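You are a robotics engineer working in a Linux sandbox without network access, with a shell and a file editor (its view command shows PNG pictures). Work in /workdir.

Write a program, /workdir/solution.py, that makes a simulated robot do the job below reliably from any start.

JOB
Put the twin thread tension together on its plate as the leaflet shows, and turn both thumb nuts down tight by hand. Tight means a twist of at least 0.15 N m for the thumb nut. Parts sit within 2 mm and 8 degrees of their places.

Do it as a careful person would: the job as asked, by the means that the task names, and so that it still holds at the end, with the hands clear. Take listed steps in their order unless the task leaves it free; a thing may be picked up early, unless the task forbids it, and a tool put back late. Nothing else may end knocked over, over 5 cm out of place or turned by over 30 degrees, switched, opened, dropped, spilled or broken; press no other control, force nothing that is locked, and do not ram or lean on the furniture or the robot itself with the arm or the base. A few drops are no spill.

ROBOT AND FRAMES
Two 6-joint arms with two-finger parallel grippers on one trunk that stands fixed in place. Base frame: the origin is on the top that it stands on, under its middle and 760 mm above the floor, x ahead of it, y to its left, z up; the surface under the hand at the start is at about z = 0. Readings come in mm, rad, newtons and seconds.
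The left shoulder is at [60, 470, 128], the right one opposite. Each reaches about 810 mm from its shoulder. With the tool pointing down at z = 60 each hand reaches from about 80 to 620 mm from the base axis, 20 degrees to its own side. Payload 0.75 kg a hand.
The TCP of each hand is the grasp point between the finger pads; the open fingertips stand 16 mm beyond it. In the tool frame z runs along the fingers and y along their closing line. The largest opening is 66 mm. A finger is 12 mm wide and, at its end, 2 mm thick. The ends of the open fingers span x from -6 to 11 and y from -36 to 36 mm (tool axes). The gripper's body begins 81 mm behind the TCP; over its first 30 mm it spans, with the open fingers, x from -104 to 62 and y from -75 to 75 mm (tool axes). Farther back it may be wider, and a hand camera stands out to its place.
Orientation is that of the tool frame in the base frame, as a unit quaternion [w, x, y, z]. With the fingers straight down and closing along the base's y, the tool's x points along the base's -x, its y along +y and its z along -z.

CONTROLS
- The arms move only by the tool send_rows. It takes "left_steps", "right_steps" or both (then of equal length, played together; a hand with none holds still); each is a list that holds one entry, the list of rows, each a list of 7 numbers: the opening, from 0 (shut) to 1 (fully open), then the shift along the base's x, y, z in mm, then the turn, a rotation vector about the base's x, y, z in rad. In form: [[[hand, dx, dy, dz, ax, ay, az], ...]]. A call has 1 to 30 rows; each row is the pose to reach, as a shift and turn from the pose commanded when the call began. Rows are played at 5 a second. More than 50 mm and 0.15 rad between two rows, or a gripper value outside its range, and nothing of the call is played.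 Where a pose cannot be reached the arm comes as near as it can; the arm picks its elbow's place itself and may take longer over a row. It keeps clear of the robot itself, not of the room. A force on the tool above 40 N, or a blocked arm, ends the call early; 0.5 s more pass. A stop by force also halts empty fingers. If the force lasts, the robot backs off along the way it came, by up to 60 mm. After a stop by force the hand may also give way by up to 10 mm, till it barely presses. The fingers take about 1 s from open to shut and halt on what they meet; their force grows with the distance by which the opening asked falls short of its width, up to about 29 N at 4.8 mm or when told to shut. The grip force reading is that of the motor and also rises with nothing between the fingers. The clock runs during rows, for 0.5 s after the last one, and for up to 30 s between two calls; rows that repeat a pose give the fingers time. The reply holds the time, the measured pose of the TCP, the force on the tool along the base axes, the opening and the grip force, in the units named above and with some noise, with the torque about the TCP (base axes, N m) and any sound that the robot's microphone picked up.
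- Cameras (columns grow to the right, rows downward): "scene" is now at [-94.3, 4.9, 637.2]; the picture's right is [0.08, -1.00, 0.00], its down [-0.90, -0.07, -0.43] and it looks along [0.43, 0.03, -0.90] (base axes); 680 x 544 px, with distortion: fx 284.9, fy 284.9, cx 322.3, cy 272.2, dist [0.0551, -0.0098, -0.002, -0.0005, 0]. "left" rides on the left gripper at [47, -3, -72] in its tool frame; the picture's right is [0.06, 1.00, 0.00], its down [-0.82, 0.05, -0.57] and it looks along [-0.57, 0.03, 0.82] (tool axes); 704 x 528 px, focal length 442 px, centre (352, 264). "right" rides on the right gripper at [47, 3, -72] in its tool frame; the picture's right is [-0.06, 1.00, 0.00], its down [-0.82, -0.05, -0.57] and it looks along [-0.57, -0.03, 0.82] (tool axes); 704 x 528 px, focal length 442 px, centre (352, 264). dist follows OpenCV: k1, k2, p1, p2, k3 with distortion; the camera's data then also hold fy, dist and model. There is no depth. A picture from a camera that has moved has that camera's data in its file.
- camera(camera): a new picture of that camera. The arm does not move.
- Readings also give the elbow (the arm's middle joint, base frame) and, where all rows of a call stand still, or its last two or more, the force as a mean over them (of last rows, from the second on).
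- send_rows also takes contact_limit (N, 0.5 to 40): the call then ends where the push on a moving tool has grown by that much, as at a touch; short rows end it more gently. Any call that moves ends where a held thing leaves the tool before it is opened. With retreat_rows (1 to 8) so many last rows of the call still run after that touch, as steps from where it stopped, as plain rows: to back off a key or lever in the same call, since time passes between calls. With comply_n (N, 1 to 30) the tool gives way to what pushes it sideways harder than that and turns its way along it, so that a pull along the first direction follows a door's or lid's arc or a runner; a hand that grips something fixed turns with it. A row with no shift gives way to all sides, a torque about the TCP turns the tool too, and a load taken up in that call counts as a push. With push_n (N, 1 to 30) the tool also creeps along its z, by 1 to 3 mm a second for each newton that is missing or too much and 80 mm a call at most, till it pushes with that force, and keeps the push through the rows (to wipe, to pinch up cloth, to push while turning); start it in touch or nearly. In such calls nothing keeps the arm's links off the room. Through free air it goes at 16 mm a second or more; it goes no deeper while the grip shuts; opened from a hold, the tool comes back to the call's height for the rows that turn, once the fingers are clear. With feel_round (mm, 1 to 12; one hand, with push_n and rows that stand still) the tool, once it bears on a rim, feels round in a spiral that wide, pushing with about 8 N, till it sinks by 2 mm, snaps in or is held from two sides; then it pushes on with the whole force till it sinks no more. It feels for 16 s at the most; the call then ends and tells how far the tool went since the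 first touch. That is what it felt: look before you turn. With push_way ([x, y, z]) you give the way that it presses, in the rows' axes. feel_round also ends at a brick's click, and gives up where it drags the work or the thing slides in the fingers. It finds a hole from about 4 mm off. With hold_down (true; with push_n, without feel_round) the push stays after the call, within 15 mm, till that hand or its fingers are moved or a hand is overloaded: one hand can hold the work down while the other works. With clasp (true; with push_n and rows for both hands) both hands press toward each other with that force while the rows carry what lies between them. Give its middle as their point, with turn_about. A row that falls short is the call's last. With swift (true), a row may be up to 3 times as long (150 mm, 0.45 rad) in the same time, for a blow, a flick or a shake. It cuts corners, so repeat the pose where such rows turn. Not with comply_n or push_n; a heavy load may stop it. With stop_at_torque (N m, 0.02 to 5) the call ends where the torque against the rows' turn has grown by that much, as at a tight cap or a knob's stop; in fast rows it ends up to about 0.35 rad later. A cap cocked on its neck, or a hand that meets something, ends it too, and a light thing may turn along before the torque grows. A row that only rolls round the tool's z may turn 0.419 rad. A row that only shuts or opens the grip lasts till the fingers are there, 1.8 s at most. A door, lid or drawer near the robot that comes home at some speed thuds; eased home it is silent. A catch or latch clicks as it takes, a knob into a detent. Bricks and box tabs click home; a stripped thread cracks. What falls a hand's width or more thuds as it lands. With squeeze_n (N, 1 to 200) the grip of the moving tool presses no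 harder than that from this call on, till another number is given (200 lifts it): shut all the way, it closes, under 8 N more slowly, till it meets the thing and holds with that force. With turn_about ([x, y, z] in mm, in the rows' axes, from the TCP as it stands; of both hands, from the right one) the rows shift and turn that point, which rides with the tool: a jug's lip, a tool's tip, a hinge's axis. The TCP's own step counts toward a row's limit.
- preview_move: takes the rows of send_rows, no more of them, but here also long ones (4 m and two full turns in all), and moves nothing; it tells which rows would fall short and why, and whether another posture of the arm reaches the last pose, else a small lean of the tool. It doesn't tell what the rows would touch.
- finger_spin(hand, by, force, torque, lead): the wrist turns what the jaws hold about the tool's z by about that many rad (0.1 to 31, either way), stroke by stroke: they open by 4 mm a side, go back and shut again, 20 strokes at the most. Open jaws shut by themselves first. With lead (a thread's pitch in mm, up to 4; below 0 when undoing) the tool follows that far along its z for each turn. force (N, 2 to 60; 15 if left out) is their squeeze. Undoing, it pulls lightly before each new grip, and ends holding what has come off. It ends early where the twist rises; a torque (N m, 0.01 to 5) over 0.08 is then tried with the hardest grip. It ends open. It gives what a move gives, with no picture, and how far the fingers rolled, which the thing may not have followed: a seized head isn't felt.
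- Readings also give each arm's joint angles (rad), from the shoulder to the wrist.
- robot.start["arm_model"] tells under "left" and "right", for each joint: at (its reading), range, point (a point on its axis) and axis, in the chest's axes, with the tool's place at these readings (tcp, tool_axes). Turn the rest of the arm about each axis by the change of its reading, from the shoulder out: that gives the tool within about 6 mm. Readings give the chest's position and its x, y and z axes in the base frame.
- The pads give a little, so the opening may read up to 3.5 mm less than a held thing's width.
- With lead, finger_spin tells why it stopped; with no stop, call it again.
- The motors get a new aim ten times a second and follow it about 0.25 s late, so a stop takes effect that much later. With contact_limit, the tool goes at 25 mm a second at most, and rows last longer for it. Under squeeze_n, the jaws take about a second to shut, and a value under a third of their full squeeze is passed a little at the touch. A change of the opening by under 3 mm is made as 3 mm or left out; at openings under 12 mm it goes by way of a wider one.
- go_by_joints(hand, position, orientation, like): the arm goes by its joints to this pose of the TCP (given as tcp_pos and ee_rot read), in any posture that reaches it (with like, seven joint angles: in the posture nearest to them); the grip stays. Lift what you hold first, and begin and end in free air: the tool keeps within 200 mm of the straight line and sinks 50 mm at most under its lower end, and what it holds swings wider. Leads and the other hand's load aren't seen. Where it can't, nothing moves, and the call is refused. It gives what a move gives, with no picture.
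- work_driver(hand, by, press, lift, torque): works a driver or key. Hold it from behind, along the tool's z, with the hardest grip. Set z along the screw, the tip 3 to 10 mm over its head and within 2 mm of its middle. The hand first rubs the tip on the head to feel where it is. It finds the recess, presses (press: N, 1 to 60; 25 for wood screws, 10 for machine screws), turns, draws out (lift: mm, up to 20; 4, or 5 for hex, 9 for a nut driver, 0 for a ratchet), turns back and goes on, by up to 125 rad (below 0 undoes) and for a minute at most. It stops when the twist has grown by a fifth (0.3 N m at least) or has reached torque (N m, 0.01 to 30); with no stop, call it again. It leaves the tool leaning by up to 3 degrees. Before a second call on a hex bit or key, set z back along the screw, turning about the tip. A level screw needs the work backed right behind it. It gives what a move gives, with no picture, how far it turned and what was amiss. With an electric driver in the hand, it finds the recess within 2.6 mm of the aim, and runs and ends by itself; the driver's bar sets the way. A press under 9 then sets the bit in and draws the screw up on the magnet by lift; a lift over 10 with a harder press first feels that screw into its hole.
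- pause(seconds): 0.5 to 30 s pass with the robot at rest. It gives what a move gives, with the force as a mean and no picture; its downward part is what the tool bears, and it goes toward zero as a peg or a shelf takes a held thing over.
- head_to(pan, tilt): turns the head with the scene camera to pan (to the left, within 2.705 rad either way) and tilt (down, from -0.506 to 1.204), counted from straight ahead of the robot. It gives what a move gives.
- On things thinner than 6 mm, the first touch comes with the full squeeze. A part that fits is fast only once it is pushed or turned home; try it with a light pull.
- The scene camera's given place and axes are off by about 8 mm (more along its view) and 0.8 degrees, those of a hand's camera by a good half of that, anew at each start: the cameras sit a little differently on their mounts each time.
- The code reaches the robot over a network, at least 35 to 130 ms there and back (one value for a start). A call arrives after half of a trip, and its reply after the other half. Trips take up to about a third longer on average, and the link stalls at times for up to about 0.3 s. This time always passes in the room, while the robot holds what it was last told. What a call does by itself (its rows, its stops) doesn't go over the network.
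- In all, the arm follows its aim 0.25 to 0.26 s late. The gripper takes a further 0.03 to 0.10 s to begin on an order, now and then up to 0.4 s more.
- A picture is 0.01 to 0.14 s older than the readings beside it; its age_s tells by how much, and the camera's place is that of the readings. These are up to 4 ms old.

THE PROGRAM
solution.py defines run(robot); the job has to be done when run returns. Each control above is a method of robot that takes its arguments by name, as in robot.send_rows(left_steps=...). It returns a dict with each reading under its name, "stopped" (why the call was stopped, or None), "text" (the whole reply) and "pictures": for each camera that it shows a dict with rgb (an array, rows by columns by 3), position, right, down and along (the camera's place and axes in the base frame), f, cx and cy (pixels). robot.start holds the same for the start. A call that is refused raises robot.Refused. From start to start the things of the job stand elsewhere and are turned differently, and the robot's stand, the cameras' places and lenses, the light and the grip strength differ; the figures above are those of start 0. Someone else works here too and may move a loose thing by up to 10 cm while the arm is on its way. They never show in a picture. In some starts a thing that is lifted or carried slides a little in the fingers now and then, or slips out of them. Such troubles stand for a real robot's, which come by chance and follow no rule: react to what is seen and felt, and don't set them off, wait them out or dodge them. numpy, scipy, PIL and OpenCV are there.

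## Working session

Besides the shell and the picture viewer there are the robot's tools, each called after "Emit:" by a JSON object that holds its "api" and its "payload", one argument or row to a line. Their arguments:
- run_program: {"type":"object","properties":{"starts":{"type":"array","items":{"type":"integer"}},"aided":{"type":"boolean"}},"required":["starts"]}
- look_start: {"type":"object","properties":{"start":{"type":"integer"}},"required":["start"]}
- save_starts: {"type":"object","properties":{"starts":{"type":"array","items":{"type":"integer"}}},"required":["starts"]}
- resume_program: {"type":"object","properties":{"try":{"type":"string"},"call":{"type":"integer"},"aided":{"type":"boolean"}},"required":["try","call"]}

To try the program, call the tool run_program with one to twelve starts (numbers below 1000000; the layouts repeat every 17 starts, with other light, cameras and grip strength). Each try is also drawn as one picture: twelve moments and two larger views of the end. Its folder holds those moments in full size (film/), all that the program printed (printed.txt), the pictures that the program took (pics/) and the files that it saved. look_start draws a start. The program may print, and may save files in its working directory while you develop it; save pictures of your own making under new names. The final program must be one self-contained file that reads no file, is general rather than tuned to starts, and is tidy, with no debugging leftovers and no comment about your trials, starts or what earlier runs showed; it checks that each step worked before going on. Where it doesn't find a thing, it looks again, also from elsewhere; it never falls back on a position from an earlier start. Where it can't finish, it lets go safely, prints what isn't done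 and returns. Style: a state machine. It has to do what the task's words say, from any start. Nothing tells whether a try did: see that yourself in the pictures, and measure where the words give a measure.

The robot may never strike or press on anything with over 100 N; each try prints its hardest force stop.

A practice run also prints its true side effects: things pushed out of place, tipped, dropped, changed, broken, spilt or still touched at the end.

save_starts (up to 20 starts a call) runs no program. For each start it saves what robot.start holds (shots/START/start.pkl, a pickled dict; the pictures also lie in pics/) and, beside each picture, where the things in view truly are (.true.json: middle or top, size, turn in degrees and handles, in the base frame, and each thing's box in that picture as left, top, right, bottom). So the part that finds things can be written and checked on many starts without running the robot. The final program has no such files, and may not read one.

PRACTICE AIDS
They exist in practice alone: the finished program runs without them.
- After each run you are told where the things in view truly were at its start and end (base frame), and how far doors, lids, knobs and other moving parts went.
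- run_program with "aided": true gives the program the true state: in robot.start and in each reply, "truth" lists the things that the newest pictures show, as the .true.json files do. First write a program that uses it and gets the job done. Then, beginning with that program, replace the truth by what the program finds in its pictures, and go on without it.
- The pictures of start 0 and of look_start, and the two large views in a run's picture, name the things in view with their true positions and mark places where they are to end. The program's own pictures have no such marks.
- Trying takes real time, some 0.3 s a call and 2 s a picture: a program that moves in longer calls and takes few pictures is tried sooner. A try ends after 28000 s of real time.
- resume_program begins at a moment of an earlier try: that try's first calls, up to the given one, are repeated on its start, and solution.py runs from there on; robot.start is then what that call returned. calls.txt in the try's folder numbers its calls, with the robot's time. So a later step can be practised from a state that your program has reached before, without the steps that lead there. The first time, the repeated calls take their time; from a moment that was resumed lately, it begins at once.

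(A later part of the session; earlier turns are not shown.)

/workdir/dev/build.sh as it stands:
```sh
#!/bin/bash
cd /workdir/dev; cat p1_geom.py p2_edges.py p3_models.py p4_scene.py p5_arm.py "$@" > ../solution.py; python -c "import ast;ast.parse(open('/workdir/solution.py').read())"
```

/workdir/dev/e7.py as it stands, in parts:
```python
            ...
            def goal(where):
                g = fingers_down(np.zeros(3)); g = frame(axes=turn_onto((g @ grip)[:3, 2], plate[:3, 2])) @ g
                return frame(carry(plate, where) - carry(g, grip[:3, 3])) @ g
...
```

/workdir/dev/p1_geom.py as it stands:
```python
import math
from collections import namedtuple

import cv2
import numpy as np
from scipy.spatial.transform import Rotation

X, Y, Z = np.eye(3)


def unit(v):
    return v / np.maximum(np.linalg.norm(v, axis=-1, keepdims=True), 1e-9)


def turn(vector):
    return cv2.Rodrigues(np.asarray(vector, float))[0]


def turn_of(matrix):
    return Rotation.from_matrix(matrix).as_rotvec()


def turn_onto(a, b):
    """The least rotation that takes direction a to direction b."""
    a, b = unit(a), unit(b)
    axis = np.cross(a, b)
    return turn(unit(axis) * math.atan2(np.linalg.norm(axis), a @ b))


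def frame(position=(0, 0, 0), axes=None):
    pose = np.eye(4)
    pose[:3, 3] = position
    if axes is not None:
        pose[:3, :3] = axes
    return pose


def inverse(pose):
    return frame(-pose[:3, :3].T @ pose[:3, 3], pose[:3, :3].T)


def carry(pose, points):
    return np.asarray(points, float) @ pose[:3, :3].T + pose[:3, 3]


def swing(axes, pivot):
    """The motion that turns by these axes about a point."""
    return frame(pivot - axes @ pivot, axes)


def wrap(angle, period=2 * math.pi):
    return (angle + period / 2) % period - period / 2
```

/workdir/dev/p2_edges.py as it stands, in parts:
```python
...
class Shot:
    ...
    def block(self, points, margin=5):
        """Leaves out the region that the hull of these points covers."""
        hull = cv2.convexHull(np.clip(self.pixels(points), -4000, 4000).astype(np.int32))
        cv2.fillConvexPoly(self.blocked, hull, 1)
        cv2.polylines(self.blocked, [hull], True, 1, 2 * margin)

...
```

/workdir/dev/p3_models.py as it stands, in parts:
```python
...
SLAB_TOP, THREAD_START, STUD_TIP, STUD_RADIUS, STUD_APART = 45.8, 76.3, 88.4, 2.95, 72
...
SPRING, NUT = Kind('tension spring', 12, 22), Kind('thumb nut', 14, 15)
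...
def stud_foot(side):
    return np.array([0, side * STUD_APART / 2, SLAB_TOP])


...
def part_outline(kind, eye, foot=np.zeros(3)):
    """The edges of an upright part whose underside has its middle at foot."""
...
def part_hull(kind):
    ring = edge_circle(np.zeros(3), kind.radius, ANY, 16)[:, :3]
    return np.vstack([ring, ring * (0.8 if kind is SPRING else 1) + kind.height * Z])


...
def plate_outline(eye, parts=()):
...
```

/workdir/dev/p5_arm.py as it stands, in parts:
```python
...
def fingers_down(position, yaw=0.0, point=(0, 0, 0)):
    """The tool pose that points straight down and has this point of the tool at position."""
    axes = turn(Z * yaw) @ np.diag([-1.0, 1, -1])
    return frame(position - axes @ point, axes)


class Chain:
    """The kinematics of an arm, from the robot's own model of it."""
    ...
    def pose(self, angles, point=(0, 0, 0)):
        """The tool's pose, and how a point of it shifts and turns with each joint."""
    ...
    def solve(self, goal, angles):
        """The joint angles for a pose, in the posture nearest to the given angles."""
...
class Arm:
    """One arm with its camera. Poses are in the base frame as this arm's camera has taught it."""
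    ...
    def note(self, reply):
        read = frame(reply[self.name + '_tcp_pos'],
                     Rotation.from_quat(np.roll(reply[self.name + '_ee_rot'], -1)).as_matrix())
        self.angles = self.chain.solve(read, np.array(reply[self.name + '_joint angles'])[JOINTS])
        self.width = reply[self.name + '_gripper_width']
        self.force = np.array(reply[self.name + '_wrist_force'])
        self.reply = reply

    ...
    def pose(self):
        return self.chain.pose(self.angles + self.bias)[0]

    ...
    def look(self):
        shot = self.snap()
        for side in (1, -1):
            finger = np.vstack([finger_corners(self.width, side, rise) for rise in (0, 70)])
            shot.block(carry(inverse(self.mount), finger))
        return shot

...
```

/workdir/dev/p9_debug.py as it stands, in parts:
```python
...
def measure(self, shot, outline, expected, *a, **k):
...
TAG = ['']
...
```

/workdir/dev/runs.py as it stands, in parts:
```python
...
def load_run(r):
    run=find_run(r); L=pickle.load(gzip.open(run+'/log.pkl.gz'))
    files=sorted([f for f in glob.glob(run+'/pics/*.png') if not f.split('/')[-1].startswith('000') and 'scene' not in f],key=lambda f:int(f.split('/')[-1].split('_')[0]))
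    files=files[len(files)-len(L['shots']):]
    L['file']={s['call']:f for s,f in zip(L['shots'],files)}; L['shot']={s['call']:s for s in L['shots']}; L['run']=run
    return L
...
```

View /tmp/a.png

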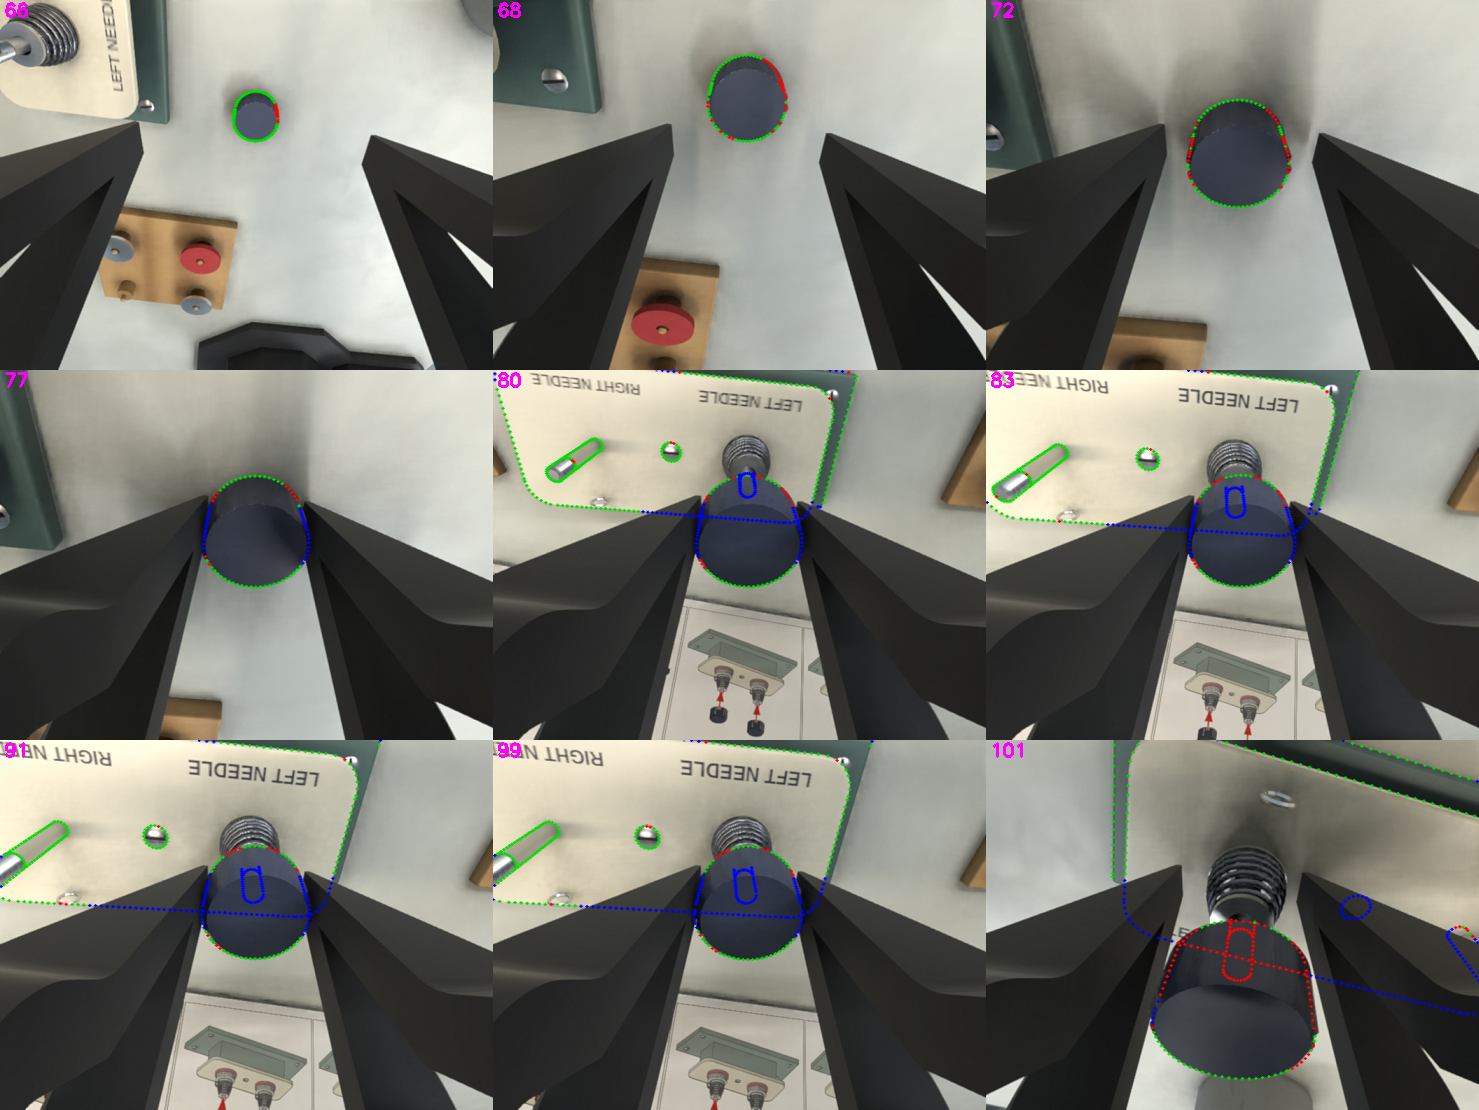

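View /workdir/runs/009_start8/film.png

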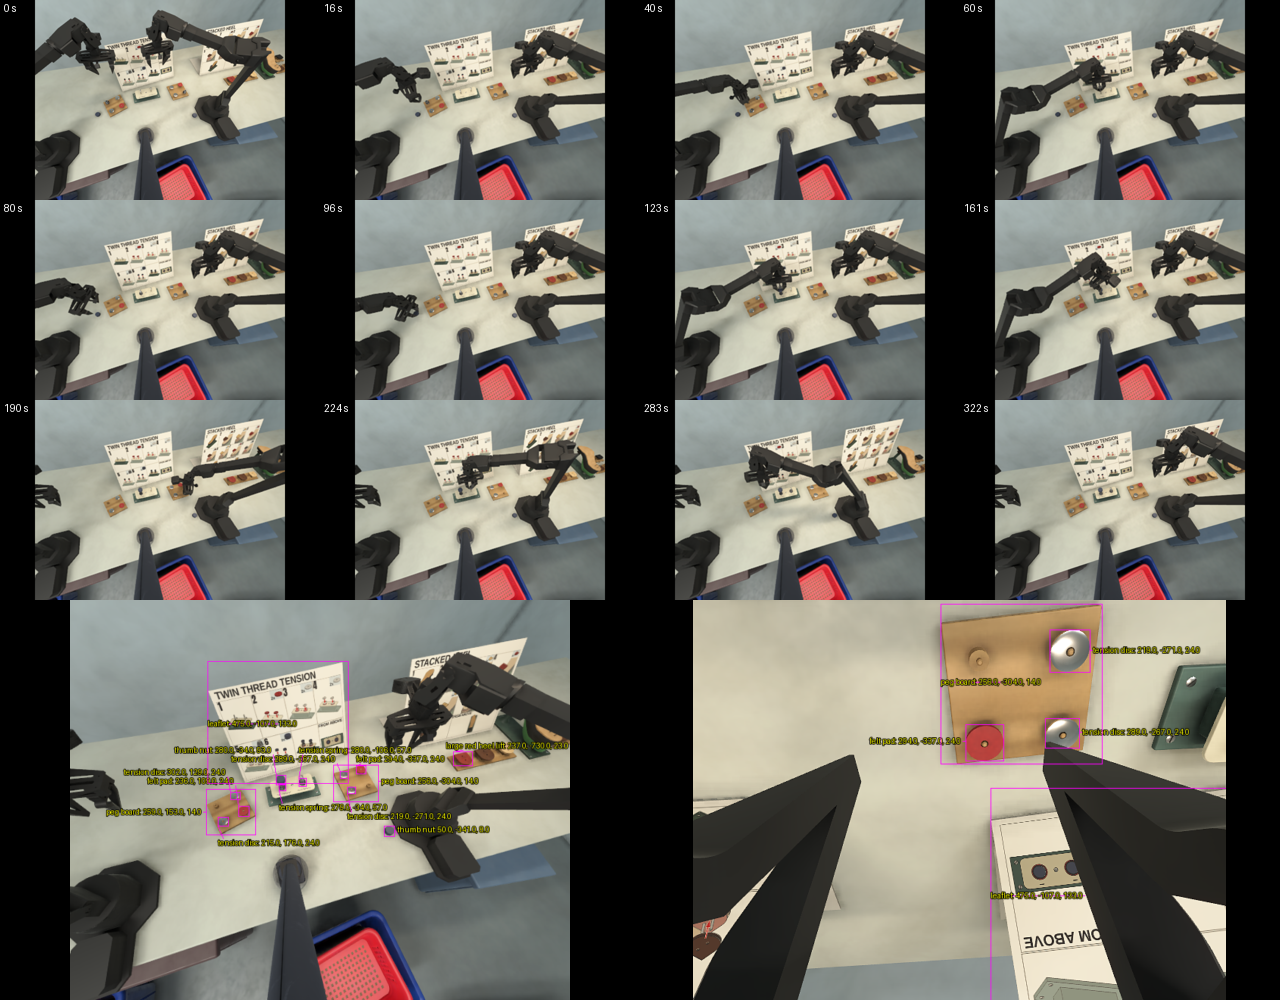

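```bash
cd /workdir; cat > dev/mkresume.py <<'E'
# usage: mkresume.py run call  -> writes dev/r_state.py with the arms' state for a resumed experiment
import sys,pickle,numpy as np
sys.path.insert(0,'/workdir/dev'); from runs import *
run,call=sys.argv[1],int(sys.argv[2]); L=load_run(run); start=int(run.split('start')[1])
s=pickle.load(open(f'/workdir/shots/{start}/start.pkl','rb'))
tl=lambda v: np.asarray(v).tolist()
model={n:{k:tl(v) for k,v in m.items()} for n,m in s['arm_model'].items()}
st={}
for sh in L['shots']:
    if sh['call']<=call+1: st[sh['arm']]=dict(mount=tl(sh['mount']),bias=tl(sh['bias']),call=sh['call'],pose=tl(sh['pose']))
sl={m['arm']:tl(m['s0']) for m in reversed(L['moves']) if m['call']>call}
fits={}
for f in L['fits']:
    if f['call']<=call+1:
        sh=L['shot'][f['call']]; fits[f['arm']+' '+f['tag']]=tl(sh['pose']@sh['mount']@f['T'])
open('/workdir/dev/r_state.py','w').write(f'''
MODEL={model}
CHEST={tl(s['chest position'])}
STATE={st}
SLACKS={sl}
FITS={fits}
def resumed(robot,name):
    a=Arm.__new__(Arm); a.robot,a.name,a.side=robot,name,1 if name=='left' else -1
    a.chain=Chain({{k:np.array(v) for k,v in MODEL[name].items()}},np.array(CHEST))
    a.slack=np.array(SLACKS.get(name,np.zeros(6))); a.bias=np.array(STATE[name]['bias']); a.mount=np.array(STATE[name]['mount'])
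    a.doubt=np.eye(6)*1e-6; a.note(robot.start); a.taught_at=a.angles
    a.opening=0 if robot.start[name+'_grip_force']>5 else a.width
    return a
''')
print(list(fits))
E
cat > dev/e8.py <<'E'


def run(robot):
    a = resumed(robot, 'left'); plate = np.array(FITS['left plate']); foot = stud_foot(1); tip = foot + (STUD_TIP - SLAB_TOP) * Z
    stack = [(SPRING, foot)]; nut = np.array(FITS['left thumb nut held'])
    def say(t):
        r = a.reply
        print(t, 'at', a.pose[:3, 3], 'q', np.round(a.angles * 1000).astype(int), 'F', a.force, 'T', r['left_wrist_torque'], 'w', a.width, r['left_grip_force'], 't', r['clock'])
    def rows(rr, **o):
        a.note(robot.send_rows(left_steps=[rr], **o))
    def roll(by, grip, **o):
        z = a.chain.pose(a.angles + a.slack)[0][:3, 2]; n = int(abs(by) / 0.4) + 1
        rr = [[grip, 0, 0, 0, *(z * by * k / n)] for k in range(1, n + 1)]
        rows(np.array(rr + rr[-1:] * 2).tolist(), **o); say(f'roll {by}')
    def see():
        nonlocal plate, nut
        shot = a.look(); TAG[0] = 'nut'
        nut = a.measure(shot, lambda e: part_outline(NUT, e), nut, (3, 0.02), 15 * Z).pose
        shot.block(carry(inverse(a.pose @ a.mount) @ nut, part_hull(NUT))); TAG[0] = 'plate'
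        plate = a.measure(shot, lambda e: plate_outline(e, stack), plate, (5, 0.04), tip, 40).pose
        print('NUT', carry(inverse(plate), nut[:3, 3]) - tip, 'tilt', (inverse(plate) @ nut)[:2, 2] * 57.3, 'in tool', (inverse(a.pose) @ nut)[:3, 3], 'tool tilt', (inverse(plate) @ a.pose)[:2, 2] * 57.3)
    say('start'); see()
    for stroke in range(14):
        for k in range(3 if stroke < 2 else 1):
            roll(1.0 if stroke < 2 else 3.0, 0, stop_at_torque=0.3)
        if a.reply['stopped']: break
        if stroke < 2: see()
        rows([[38 / 66, 0, 0, 0, 0, 0, 0]] * 4); say('open')
        roll(-3, 38 / 66); see()
        rows([[0, 0, 0, 0, 0, 0, 0]] * 4); say('shut')
    rows([[38 / 66, 0, 0, 0, 0, 0, 0]] * 4); say('open'); see()
E
python dev/mkresume.py 009_start8 90; dev/build.sh r_state.py e8.py p9_debug.py
```

```text
['left ', 'left tension spring board', 'left tension spring peg', 'left tension spring held', 'left plate', 'left tension spring seated', 'left thumb nut board', 'left thumb nut peg', 'left thumb nut held']
```

Emit:
{"api": "resume_program", "payload": {
  "try": "009_start8",
  "call": 90
}}

```text
start 8: the program ran to its end; ended at 171 s after 40 calls; force stops 0; side effects: none; picture: runs/010_start8/film.png
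truly, at the start (base frame, mm): felt pad middle [235.0, 109.0, 24.0], turned -73.0 degrees; tension disc middle [215.0, 176.0, 24.0], turned -73.0 degrees; tension disc middle [302.0, 130.0, 24.0], turned -73.0 degrees; tension spring middle [282.0, 197.0, 33.0], turned -73.0 degrees; felt pad middle [295.0, -336.0, 24.0], turned -86.0 degrees; tension disc middle [220.0, -271.0, 24.0], turned -86.0 degrees; tension disc middle [290.0, -266.0, 24.0], turned -86.0 degrees; tension spring middle [225.0, -340.0, 33.0], turned -86.0 degrees; thumb nut middle [220.0, 267.0, 8.0], turned 21.0 degrees; thumb nut middle [50.0, -341.0, 8.0], turned 36.0 degrees; leaflet middle [475.0, -107.0, 133.0], turned -84.0 degrees; peg board middle [259.0, 153.0, 14.0], turned -73.0 degrees; peg board middle [257.0, -303.0, 14.0], turned -86.0 degrees
truly, at the end (base frame, mm): felt pad middle [236.0, 109.0, 24.0], turned -73.0 degrees; tension disc middle [215.0, 176.0, 24.0], turned -73.0 degrees; tension disc middle [302.0, 129.0, 24.0], turned -73.0 degrees; felt pad middle [295.0, -336.0, 24.0], turned -86.0 degrees; tension disc middle [220.0, -271.0, 24.0], turned -86.0 degrees; tension disc middle [290.0, -266.0, 24.0], turned -86.0 degrees; tension spring middle [225.0, -340.0, 33.0], turned -86.0 degrees; thumb nut middle [280.0, -34.0, 91.0], turned -18.0 degrees; thumb nut middle [50.0, -341.0, 8.0], turned 36.0 degrees; peg board middle [259.0, 153.0, 14.0], turned -73.0 degrees; peg board middle [257.0, -303.0, 14.0], turned -86.0 degrees; leaflet middle [475.0, -107.0, 133.0], turned -84.0 degrees; large red heel lift middle [237.0, -730.0, 23.0], turned -90.0 degrees; leaflet middle [449.0, -740.0, 133.0], turned -90.0 degrees
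arm is stretched; short by 3.0 mm and 0.244 rad)
roll -3 at [274.3  -16.07  82.06] q [ 1128  1086   284   119  2056 -2187] F [  2.  -11.   -0.6] T [0.11, 0.12, -0.09] w 39.0 2.1 t 158.6
   #31 fit 0.65/30 at [285.92 -27.36  82.96] moved [ 0.97  0.38 -0.13] tilt [1.75 0.22]
   #31 fit 0.76/32 at [291.   -62.31  -0.66] moved [ 0.05  0.63 -0.54] tilt [-1.   -0.81]
NUT [-0.61  0.3  -5.21] tilt [2.83 0.8 ] in tool [12.88  8.14 -5.59] tool tilt [-10.71  13.08]
shut at [265.34 -19.78  83.22] q [ 1144  1083   286   126  2056 -2183] F [-8.6  1.2 -0.3] T [-0.45, 0.05, -0.08] w 19.8 26.9 t 160.9
   #33 left hand out of reach, approached as far as the arm can: row 3 (row 3: joint 5, 6 at its end (1 is at the shoulder); short by 2.0 mm and 0.209 rad)
roll 3.0 at [274.46  -7.56  85.51] q [ 1111  1074   306   150  2085 -3035] F [ 1.2 -2.2  9.1] T [0.31, -0.46, 0.26] w 18.9 27.5 t 162.3
open at [276.87 -13.12  86.37] q [ 1111  1067   310   151  2052 -3038] F [ 2.5 -7.4  1.9] T [0.28, 0.1, 0.3] w 37.8 0.1 t 163.9
   #35 left hand out of reach, approached as far as the arm can: row 3 (row 3: the arm is stretched; short by 2.0 mm and 0.192 rad)
roll -3 at [269.55 -14.49  92.21] q [ 1131  1074   275   132  2082 -2162] F [-5.8  3.5 -0.4] T [-0.31, -0.04, -0.12] w 38.7 2.7 t 165.3
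   #36 fit 0.65/40 at [288.21 -27.48  84.47] moved [ 2.29 -0.12  1.51] tilt [ 1.27 -0.54]
   #36 fit 0.79/35 at [291.33 -61.54  -0.48] moved [0.33 0.77 0.17] tilt [-1.22 -1.21]
NUT [ 1.61 -0.17 -4.14] tilt [2.53 0.46] in tool [21.77 10.13  0.7 ] tool tilt [-11.61  12.8 ]
shut at [258.16 -18.6   91.66] q [ 1151  1112   202   144  2124 -2149] F [-10.2  -0.1   2.4] T [-0.19, -0.2, -0.08] w 0.0 21.1 t 167.7
   #38 left hand out of reach, approached as far as the arm can: row 3 (row 3: joint 5, 6 at its end (1 is at the shoulder); short by 1.0 mm and 0.192 rad) | stopped in row 4 (left hand): the torque grew by the amount asked; the commanded pose is now the measured one
roll 3.0 at [262.94  -6.22  97.37] q [ 1126  1076   267   166  2141 -3037] F [-4.   6.8 -0.9] T [-0.27, -0.06, 0.0] w 0.0 21.1 t 169.4
open at [262.57  -6.2   97.76] q [ 1126  1065   288   167  2131 -3039] F [-2.7  6.4 -0.5] T [-0.23, -0.15, 0.06] w 38.1 0.1 t 171.4
   #40 fit 0.66/33 at [288.73 -27.39  84.21] moved [ 0.52  0.09 -0.26] tilt [-0.18 -1.58]
   #40 fit 0.90/13 at [292.45 -60.7   -0.51] moved [ 1.12  0.84 -0.03] tilt [-1.3 -1.4]
NUT [ 1.   -0.61 -4.46] tilt [ 1.1  -0.27] in tool [ 33.66 -13.53   0.72] tool tilt [-14.19  14.73]
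```

```bash
cd /workdir; grep -v " fit " runs/010_start8/printed.txt | cut -c1-250 | head -60
```

```text
start at [286.86 -27.8  103.02] q [1133  781  772   65 1622 1126] F [ 2.8 -4.2  4.5] T [0.23, 0.07, -0.04] w 26.7 26.7 t 118.2
NUT [ 0.08  0.4  -3.42] tilt [ 0.06 -1.48] in tool [ 0.47  0.11 18.23] tool tilt [-1.6   0.45]
roll 1.0 at [286.54 -28.39 101.45] q [1130  793  755   74 1634  129] F [-6.6 10.9 -3.3] T [-0.08, -0.58, 0.04] w 26.7 27.3 t 120.4
roll 1.0 at [286.12 -28.47 101.06] q [1126  808  729   87 1658 -871] F [-5.8 13.6 -3.1] T [-0.39, -0.68, 0.09] w 27.0 26.8 t 122.0
roll 1.0 at [285.88 -28.47 100.67] q [ 1122   831   689   100  1693 -1871] F [  8.9 -17.2  14.3] T [0.26, -0.01, 0.06] w 27.0 27.1 t 123.6
NUT [-1.22  0.08 -5.47] tilt [ 0.9 -1.9] in tool [ 0.19  0.18 17.76] tool tilt [-4.88  2.03]
open at [285.37 -27.96  99.85] q [ 1122   831   693   103  1693 -1874] F [-2.   4.3  1.3] T [-0.14, -0.15, 0.02] w 37.8 0.1 t 125.8
roll -3 at [283.76 -27.38  97.8 ] q [1126  913  547   98 1816 1125] F [-9.  18.  -3.6] T [-0.15, -0.13, 0.01] w 37.8 0.0 t 128.4
NUT [-1.1  -0.31 -1.58] tilt [ 0.32 -0.42] in tool [-2.35 -1.32 12.26] tool tilt [-6.03  4.82]
shut at [283.26 -28.48  97.56] q [1126  914  548  104 1812 1127] F [  6.8 -15.6  10. ] T [0.13, 0.01, -0.01] w 27.0 26.4 t 130.6
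roll 1.0 at [285.26 -26.08  97.56] q [1115  939  501  119 1853  142] F [-9.3 21.2  0. ] T [-0.03, -0.45, 0.06] w 26.7 26.5 t 132.2
roll 1.0 at [288.53 -25.89  96.5 ] q [1101  982  423  145 1901 -854] F [-8.6 19.3  1. ] T [-0.24, -0.45, 0.11] w 27.6 27.0 t 133.8
roll 1.0 at [290.3  -29.08  95.38] q [ 1094  1087   223   172  2001 -1837] F [ 4.4 -6.  -0.2] T [0.19, -0.09, 0.07] w 26.7 26.8 t 135.3
NUT [-2.43  0.01 -6.27] tilt [ 0.67 -0.42] in tool [-4.24  0.61 13.73] tool tilt [-10.57   5.32]
open at [285.94 -25.07  86.22] q [ 1095  1055   322   178  1971 -1849] F [ 5.3 -7.6  0.2] T [0.28, 0.04, 0.02] w 37.8 0.0 t 137.5
   #15 left hand out of reach, approached as far as the arm can: row 2 (row 2: the arm is stretched; short by 2.0 mm and 0.192 rad)
roll -3 at [285.68 -24.21  95.09] q [ 1103  1073   253   156  2017 -1291] F [-2.3  6.5 -1.4] T [-0.26, -0.05, 0.02] w 37.8 0.1 t 138.8
NUT [ 0.55  0.59 -3.01] tilt [0.56 0.2 ] in tool [-0.47  6.07  8.9 ] tool tilt [-10.02   7.42]
shut at [288.28 -27.    90.7 ] q [ 1102  1055   303   150  1969 -1291] F [  8.9 -15.4   3.5] T [0.18, 0.06, -0.03] w 25.8 27.0 t 141.0
   #18 left hand out of reach, approached as far as the arm can: row 4 (row 4: the arm is stretched; short by 2.0 mm and 0.314 rad)
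roll 3.0 at [288.13 -29.65  87.82] q [ 1100  1091   241   163  1991 -2456] F [  5.9 -12.2  -2.2] T [0.16, -0.28, 0.15] w 24.6 26.8 t 142.9
open at [284.66 -23.17  89.22] q [ 1100  1079   265   167  2016 -2474] F [-0.2 -0.4 -1.6] T [-0.25, -0.2, 0.1] w 37.8 0.0 t 144.4
   #20 left hand out of reach, approached as far as the arm can: row 3 (row 3: the arm is stretched; short by 3.0 mm and 0.244 rad)
roll -3 at [281.36 -22.11  86.31] q [ 1114  1087   260   139  2029 -1606] F [-3.3  3.7 -4.1] T [-0.2, -0.01, -0.02] w 38.7 2.4 t 145.6
NUT [ 0.68  0.33 -3.73] tilt [1.37 0.17] in tool [ 3.75  7.81 -1.05] tool tilt [-9.84  9.64]
shut at [282.51 -28.82  84.19] q [ 1117  1106   223   139  2014 -1603] F [ 2.2 -9.1 -5.6] T [-0.19, -0.03, -0.01] w 24.0 27.5 t 147.9
   #23 left hand out of reach, approached as far as the arm can: row 4 (row 4: joint 6 at its end (1 is at the shoulder); short by 2.0 mm and 0.07 rad)
roll 3.0 at [282.46 -22.87  81.37] q [ 1111  1095   260   144  2021 -3025] F [ 0.9 -4.8 -3.9] T [-0.09, -0.23, 0.07] w 22.8 27.0 t 149.3
open at [280.7  -21.21  82.04] q [ 1110  1103   246   152  2040 -3034] F [ 2.9 -4.8 -2.8] T [-0.19, -0.15, 0.06] w 37.8 0.1 t 150.9
   #25 left hand out of reach, approached as far as the arm can: row 3 (row 3: the arm is stretched; short by 2.0 mm and 0.244 rad)
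roll -3 at [277.84 -18.11  78.74] q [ 1123  1090   285   120  2037 -2176] F [  3.4 -12.   -0.7] T [0.13, 0.1, -0.07] w 38.1 0.6 t 152.2
NUT [-1.47 -0.12 -5.29] tilt [ 2.74 -0.79] in tool [ 7.42  7.11 -7.53] tool tilt [-10.89  12.69]
shut at [270.69 -22.4   80.91] q [ 1137  1087   282   124  2035 -2177] F [-7.5  2.7 -3.9] T [-0.3, 0.04, -0.08] w 22.2 27.0 t 154.6
   #28 left hand out of reach, approached as far as the arm can: row 3 (row 3: joint 6 at its end (1 is at the shoulder); short by 2.0 mm and 0.244 rad)
roll 3.0 at [278.33 -13.83  83.28] q [ 1110  1088   278   149  2062 -3024] F [-3.7  7.7 -2.3] T [0.0, -0.43, 0.06] w 22.5 26.6 t 155.8
open at [278.3  -14.77  83.58] q [ 1110  1104   244   151  2077 -3033] F [ 0.3  1.4 -0.6] T [0.3, 0.06, -0.03] w 38.4 0.1 t 157.4
   #30 left hand out of reach, approached as far as the arm can: row 3 (row 3: the arm is stretched; short by 3.0 mm and 0.244 rad)
roll -3 at [274.3  -16.07  82.06] q [ 1128  1086   284   119  2056 -2187] F [  2.  -11.   -0.6] T [0.11, 0.12, -0.09] w 39.0 2.1 t 158.6
NUT [-0.61  0.3  -5.21] tilt [2.83 0.8 ] in tool [12.88  8.14 -5.59] tool tilt [-10.71  13.08]
shut at [265.34 -19.78  83.22] q [ 1144  1083   286   126  2056 -2183] F [-8.6  1.2 -0.3] T [-0.45, 0.05, -0.08] w 19.8 26.9 t 160.9
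   #33 left hand out of reach, approached as far as the arm can: row 3 (row 3: joint 5, 6 at its end (1 is at the shoulder); short by 2.0 mm and 0.209 rad)
roll 3.0 at [274.46  -7.56  85.51] q [ 1111  1074   306   150  2085 -3035] F [ 1.2 -2.2  9.1] T [0.31, -0.46, 0.26] w 18.9 27.5 t 162.3
open at [276.87 -13.12  86.37] q [ 1111  1067   310   151  2052 -3038] F [ 2.5 -7.4  1.9] T [0.28, 0.1, 0.3] w 37.8 0.1 t 163.9
   #35 left hand out of reach, approached as far as the arm can: row 3 (row 3: the arm is stretched; short by 2.0 mm and 0.192 rad)
roll -3 at [269.55 -14.49  92.21] q [ 1131  1074   275   132  2082 -2162] F [-5.8  3.5 -0.4] T [-0.31, -0.04, -0.12] w 38.7 2.7 t 165.3
NUT [ 1.61 -0.17 -4.14] tilt [2.53 0.46] in tool [21.77 10.13  0.7 ] tool tilt [-11.61  12.8 ]
shut at [258.16 -18.6   91.66] q [ 1151  1112   202   144  2124 -2149] F [-10.2  -0.1   2.4] T [-0.19, -0.2, -0.08] w 0.0 21.1 t 167.7
   #38 left hand out of reach, approached as far as the arm can: row 3 (row 3: joint 5, 6 at its end (1 is at the shoulder); short by 1.0 mm and 0.192 rad) | stopped in row 4 (left hand): the torque grew by the amount asked; the commanded pose is now
roll 3.0 at [262.94  -6.22  97.37] q [ 1126  1076   267   166  2141 -3037] F [-4.   6.8 -0.9] T [-0.27, -0.06, 0.0] w 0.0 21.1 t 169.4
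open at [262.57  -6.2   97.76] q [ 1126  1065   288   167  2131 -3039] F [-2.7  6.4 -0.5] T [-0.23, -0.15, 0.06] w 38.1 0.1 t 171.4
NUT [ 1.   -0.61 -4.46] tilt [ 1.1  -0.27] in tool [ 33.66 -13.53   0.72] tool tilt [-14.19  14.73]
```

```bash
cd /workdir; cat > dev/e9.py <<'E'


def run(robot):
    for name, side in (('left', 1), ('right', -1)):
        a = Arm(robot, name, side)
        cmd = a.pose
        def say(t):
            q = a.chain.solve(cmd, np.append(a.angles[:5], a.angles[5]))
            print(f'{name[0]} {t:14s} cmd-meas', np.round((q - a.angles) * 1000).astype(int), 'q', np.round(a.angles * 1000).astype(int), 'at', a.pose[:3, 3], 'T', a.reply[name + '_wrist_torque'], a.reply['stopped'])
        def go(goal, t, step=25):
            nonlocal cmd
            shift, twist = goal[:3, 3] - cmd[:3, 3], turn_of(goal[:3, :3] @ cmd[:3, :3].T)
            n = 1 + int(max(np.linalg.norm(shift) / step, np.linalg.norm(twist) / 0.12))
            rr = [[1, *(shift * k / n), *(twist * k / n)] for k in range(1, n + 1)]
            a.note(robot.send_rows(**{name + '_steps': [np.array(rr + rr[-1:] * 2).tolist()]})); cmd = goal; say(t)
        def roll(by):
            nonlocal cmd
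            z = cmd[:3, 2]; n = int(abs(by) / 0.4) + 1
            rr = [[1, 0, 0, 0, *(z * by * k / n)] for k in range(1, n + 1)]
            a.note(robot.send_rows(**{name + '_steps': [np.array(rr + rr[-1:] * 2).tolist()]})); cmd = cmd @ frame(axes=turn(Z * by)); say(f'roll {by}')
        print('start tilt', a.pose[:2, 2] * 1000)
        go(fingers_down(np.array([220, side * 250, 220.])), 'park')
        for by in (1.5, 1.5, -3, 3, -3): roll(by * side)
        print(a.reply['text'])
        cmd = fingers_down(np.array([220, side * 250, 220.]))
        a.note(robot.go_by_joints(hand=name, position=cmd[:3, 3].tolist(), orientation=[0, 0, 1, 0], like=a.reply[name + '_joint angles'])); say('by joints')
        for by in (1.5, 1.5, -3, 3, -3): roll(by * side)
        for p in ([220, 250, 160], [220, 250, 200], [220, 50, 200], [220, 50, 150], [220, 50, 190], [260, -20, 190], [260, -20, 150], [260, -20, 190], [150, 330, 190], [150, 330, 100], [150, 330, 140], [220, 370, 200]):
            if name == 'left' and p[1] < 100: continue
            go(fingers_down(np.array(p) * [1, side, 1.]), str(p), 12)
E
dev/build.sh e9.py
```

```text
(no output)
```

Emit:
{"api": "run_program", "payload": {
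  "starts": [8,0]
}}

```text
start 8: the program crashed; ended at 83 s after 39 calls; force stops 0; side effects: none; picture: runs/011_start8/film.png
truly, at the start (base frame, mm): felt pad middle [235.0, 109.0, 24.0], turned -73.0 degrees; tension disc middle [215.0, 176.0, 24.0], turned -73.0 degrees; tension disc middle [302.0, 130.0, 24.0], turned -73.0 degrees; tension spring middle [282.0, 197.0, 33.0], turned -73.0 degrees; felt pad middle [295.0, -336.0, 24.0], turned -86.0 degrees; tension disc middle [220.0, -271.0, 24.0], turned -86.0 degrees; tension disc middle [290.0, -266.0, 24.0], turned -86.0 degrees; tension spring middle [225.0, -340.0, 33.0], turned -86.0 degrees; thumb nut middle [220.0, 267.0, 8.0], turned 21.0 degrees; thumb nut middle [50.0, -341.0, 8.0], turned 36.0 degrees; leaflet middle [475.0, -107.0, 133.0], turned -84.0 degrees; peg board middle [259.0, 153.0, 14.0], turned -73.0 degrees; peg board middle [257.0, -303.0, 14.0], turned -86.0 degrees
truly, at the end (base frame, mm): felt pad middle [235.0, 109.0, 24.0], turned -73.0 degrees; tension disc middle [215.0, 176.0, 24.0], turned -73.0 degrees; tension disc middle [302.0, 130.0, 24.0], turned -73.0 degrees; tension spring middle [282.0, 197.0, 33.0], turned -73.0 degrees; felt pad middle [295.0, -336.0, 24.0], turned -86.0 degrees; tension disc middle [220.0, -271.0, 24.0], turned -86.0 degrees; tension disc middle [290.0, -266.0, 24.0], turned -86.0 degrees; tension spring middle [225.0, -340.0, 33.0], turned -86.0 degrees; thumb nut middle [220.0, 267.0, 8.0], turned 21.0 degrees; thumb nut middle [50.0, -341.0, 8.0], turned 36.0 degrees; peg board middle [259.0, 153.0, 14.0], turned -73.0 degrees; leaflet middle [475.0, -107.0, 133.0], turned -84.0 degrees; peg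 board middle [257.0, -303.0, 14.0], turned -86.0 degrees
 -8  0  1 -5 -8] q [  942  -279  1901    -2  1532 -2050] at [ 220.1 -250.4  217.6] T [-0.13, 0.07, -0.05] None
r roll 3         cmd-meas [ 0 -7 -3 -2 -2  8] q [ 942 -279 1903    2 1530  933] at [ 219.6 -250.   217.3] T [-0.15, -0.02, 0.02] None
r roll -3        cmd-meas [-1 -8 -2  4 -4 -3] q [  943  -279  1902    -5  1531 -2055] at [ 220.3 -250.7  217.2] T [0.0, 0.09, -0.03] None
r roll 3         cmd-meas [ 1 -7 -3  1 -1  3] q [ 941 -279 1903    0 1529  939] at [ 220.2 -250.4  217.1] T [0.04, 0.03, 0.01] None
r [220, 250, 160] cmd-meas [-1 -1  5  1 -8 -1] q [ 943 -256 2070    0 1332  942] at [ 219.9 -250.1  161.2] T [-0.32, 0.16, -0.01] None
r [220, 250, 200] cmd-meas [  1 -25 -13   2   2   1] q [ 941 -257 1976   -1 1459  940] at [ 219.8 -251.2  189.3] T [0.2, -0.25, -0.03] None
r [220, 50, 200] cmd-meas [  6  -2 -18   1   7   8] q [1201  317 1258    0 1580 1199] at [221.7 -52.8 193.8] T [0.32, -0.16, 0.07] None
r [220, 50, 150] cmd-meas [ 2  0 -5 -2 -2  4] q [1205  326 1394    2 1428 1202] at [219.8 -51.7 148.5] T [-0.31, 0.05, 0.07] None
r [220, 50, 190] cmd-meas [  1 -13 -17   0   7   3] q [1205  328 1290    0 1547 1203] at [220.1 -51.6 179. ] T [0.31, -0.19, -0.01] None
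r [260, -20, 190] cmd-meas [ -4  -5 -17   0   7  -4] q [1187  697  665    1 1795 1186] at [257.9  20.2 182.3] T [0.29, -0.14, -0.01] None
r [260, -20, 150] cmd-meas [ -2 -40  -3  -1  -3  -2] q [1185  695  852    2 1641 1184] at [258.7  19.8 128. ] T [-0.29, 0.03, -0.05] None
r [260, -20, 190] cmd-meas [ -2  -4 -26  -1  10  -2] q [1185  695  674    1 1792 1185] at [258.5  19.2 180.4] T [0.34, -0.13, -0.02] None
Traceback (most recent call last):
  File "solution.py", line 643, in run
    go(fingers_down(np.array(p) * [1, side, 1.]), str(p), 12)
    ~~^^^^^^^^^^^^^^^^^^^^^^^^^^^^^^^^^^^^^^^^^^^^^^^^^^^^^^^
  File "solution.py", line 628, in go
    a.note(robot.send_rows(**{name + '_steps': [np.array(rr + rr[-1:] * 2).tolist()]})); cmd = goal; say(t)
           ~~~~~~~~~~~~~~~^^^^^^^^^^^^^^^^^^^^^^^^^^^^^^^^^^^^^^^^^^^^^^^^^^^^^^^^^^^^
Refused: the rows must be a list of 1 to 30 entries

start 0: the program crashed; ended at 87 s after 39 calls; force stops 0; side effects: none; picture: runs/011_start0/film.png
truly, at the start (base frame, mm): felt pad middle [163.0, 237.0, 24.0], turned -92.0 degrees; tension disc middle [165.0, 307.0, 24.0], turned -92.0 degrees; tension disc middle [233.0, 235.0, 24.0], turned -92.0 degrees; tension spring middle [235.0, 305.0, 33.0], turned -92.0 degrees; felt pad middle [263.0, -183.0, 24.0], turned -76.0 degrees; tension disc middle [178.0, -133.0, 24.0], turned -76.0 degrees; tension disc middle [246.0, -115.0, 24.0], turned -76.0 degrees; tension spring middle [195.0, -200.0, 33.0], turned -76.0 degrees; thumb nut middle [133.0, 111.0, 8.0], turned 0.0 degrees; thumb nut middle [153.0, -292.0, 8.0], turned 61.0 degrees; leaflet middle [457.0, 20.0, 133.0], turned -99.0 degrees; peg board middle [220.0, -158.0, 14.0], turned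 -76.0 degrees; peg board middle [199.0, 271.0, 14.0], turned -92.0 degrees
truly, at the end (base frame, mm): felt pad middle [163.0, 237.0, 24.0], turned -92.0 degrees; tension disc middle [165.0, 307.0, 24.0], turned -92.0 degrees; tension disc middle [233.0, 235.0, 24.0], turned -92.0 degrees; tension spring middle [235.0, 305.0, 33.0], turned -92.0 degrees; felt pad middle [263.0, -183.0, 24.0], turned -76.0 degrees; tension disc middle [178.0, -133.0, 24.0], turned -76.0 degrees; tension disc middle [246.0, -115.0, 24.0], turned -76.0 degrees; tension spring middle [195.0, -200.0, 33.0], turned -76.0 degrees; thumb nut middle [133.0, 111.0, 8.0], turned 0.0 degrees; thumb nut middle [153.0, -292.0, 8.0], turned 61.0 degrees; leaflet middle [457.0, 20.0, 133.0], turned -99.0 degrees; peg board middle [199.0, 271.0, 14.0], turned -92.0 degrees; peg board middle [220.0, -158.0, 14.0], turned -76.0 degrees
[ 1 -4 -5 -2  0 -6] q [  941  -283  1905     1  1527 -2053] at [ 219.4 -250.4  217.6] T [-0.1, 0.16, -0.04] None
r roll 3         cmd-meas [ 3 -5 -5 -3  0  9] q [ 939 -281 1905    4 1528  932] at [ 219.7 -250.6  217.4] T [0.08, -0.19, 0.05] None
r roll -3        cmd-meas [ 1 -4 -5 -2  1 -3] q [  940  -282  1906     1  1526 -2056] at [ 219.7 -250.4  217.3] T [-0.08, 0.12, -0.04] None
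r roll 3         cmd-meas [ 0 -4 -6  0  3  6] q [ 941 -282 1906    0 1525  934] at [ 219.9 -250.4  217.1] T [-0.14, 0.08, -0.03] None
r [220, 250, 160] cmd-meas [-4  5  0  2 -1 -2] q [ 945 -261 2076   -1 1324  942] at [ 219.4 -249.9  161.3] T [-0.27, 0.18, 0.02] None
r [220, 250, 200] cmd-meas [ -1 -19 -16   1   6   1] q [ 943 -261 1978   -1 1454  940] at [ 219.2 -250.9  190.1] T [0.25, -0.17, -0.03] None
r [220, 50, 200] cmd-meas [  2  -2 -17   1   6   6] q [1204  317 1256    0 1581 1200] at [220.2 -52.2 194.2] T [0.3, -0.12, 0.0] None
r [220, 50, 150] cmd-meas [ 0 -4  1  1 -5  2] q [1206  331 1388    0 1431 1203] at [220.  -50.7 148.4] T [-0.32, 0.11, -0.02] None
r [220, 50, 190] cmd-meas [  1 -14 -15   0   6   3] q [1206  330 1287    0 1548 1203] at [220.  -51.2 179.2] T [0.32, -0.12, 0.05] None
r [260, -20, 190] cmd-meas [ -3  -4 -23   0  12  -1] q [1185  696  671    1 1790 1183] at [258.5  20.  181.2] T [0.35, -0.1, -0.02] None
r [260, -20, 150] cmd-meas [ -1 -37 -11   1   3   1] q [1184  692  860    0 1635 1181] at [259.3  19.1 127.2] T [-0.28, 0.09, -0.05] None
r [260, -20, 190] cmd-meas [ -1  -3 -31   1  15   0] q [1184  695  679    0 1787 1183] at [259.5  19.  179.5] T [0.29, -0.08, 0.0] None
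Traceback (most recent call last):
  File "solution.py", line 643, in run
    go(fingers_down(np.array(p) * [1, side, 1.]), str(p), 12)
    ~~^^^^^^^^^^^^^^^^^^^^^^^^^^^^^^^^^^^^^^^^^^^^^^^^^^^^^^^
  File "solution.py", line 628, in go
    a.note(robot.send_rows(**{name + '_steps': [np.array(rr + rr[-1:] * 2).tolist()]})); cmd = goal; say(t)
           ~~~~~~~~~~~~~~~^^^^^^^^^^^^^^^^^^^^^^^^^^^^^^^^^^^^^^^^^^^^^^^^^^^^^^^^^^^^
Refused: the rows must be a list of 1 to 30 entries
```

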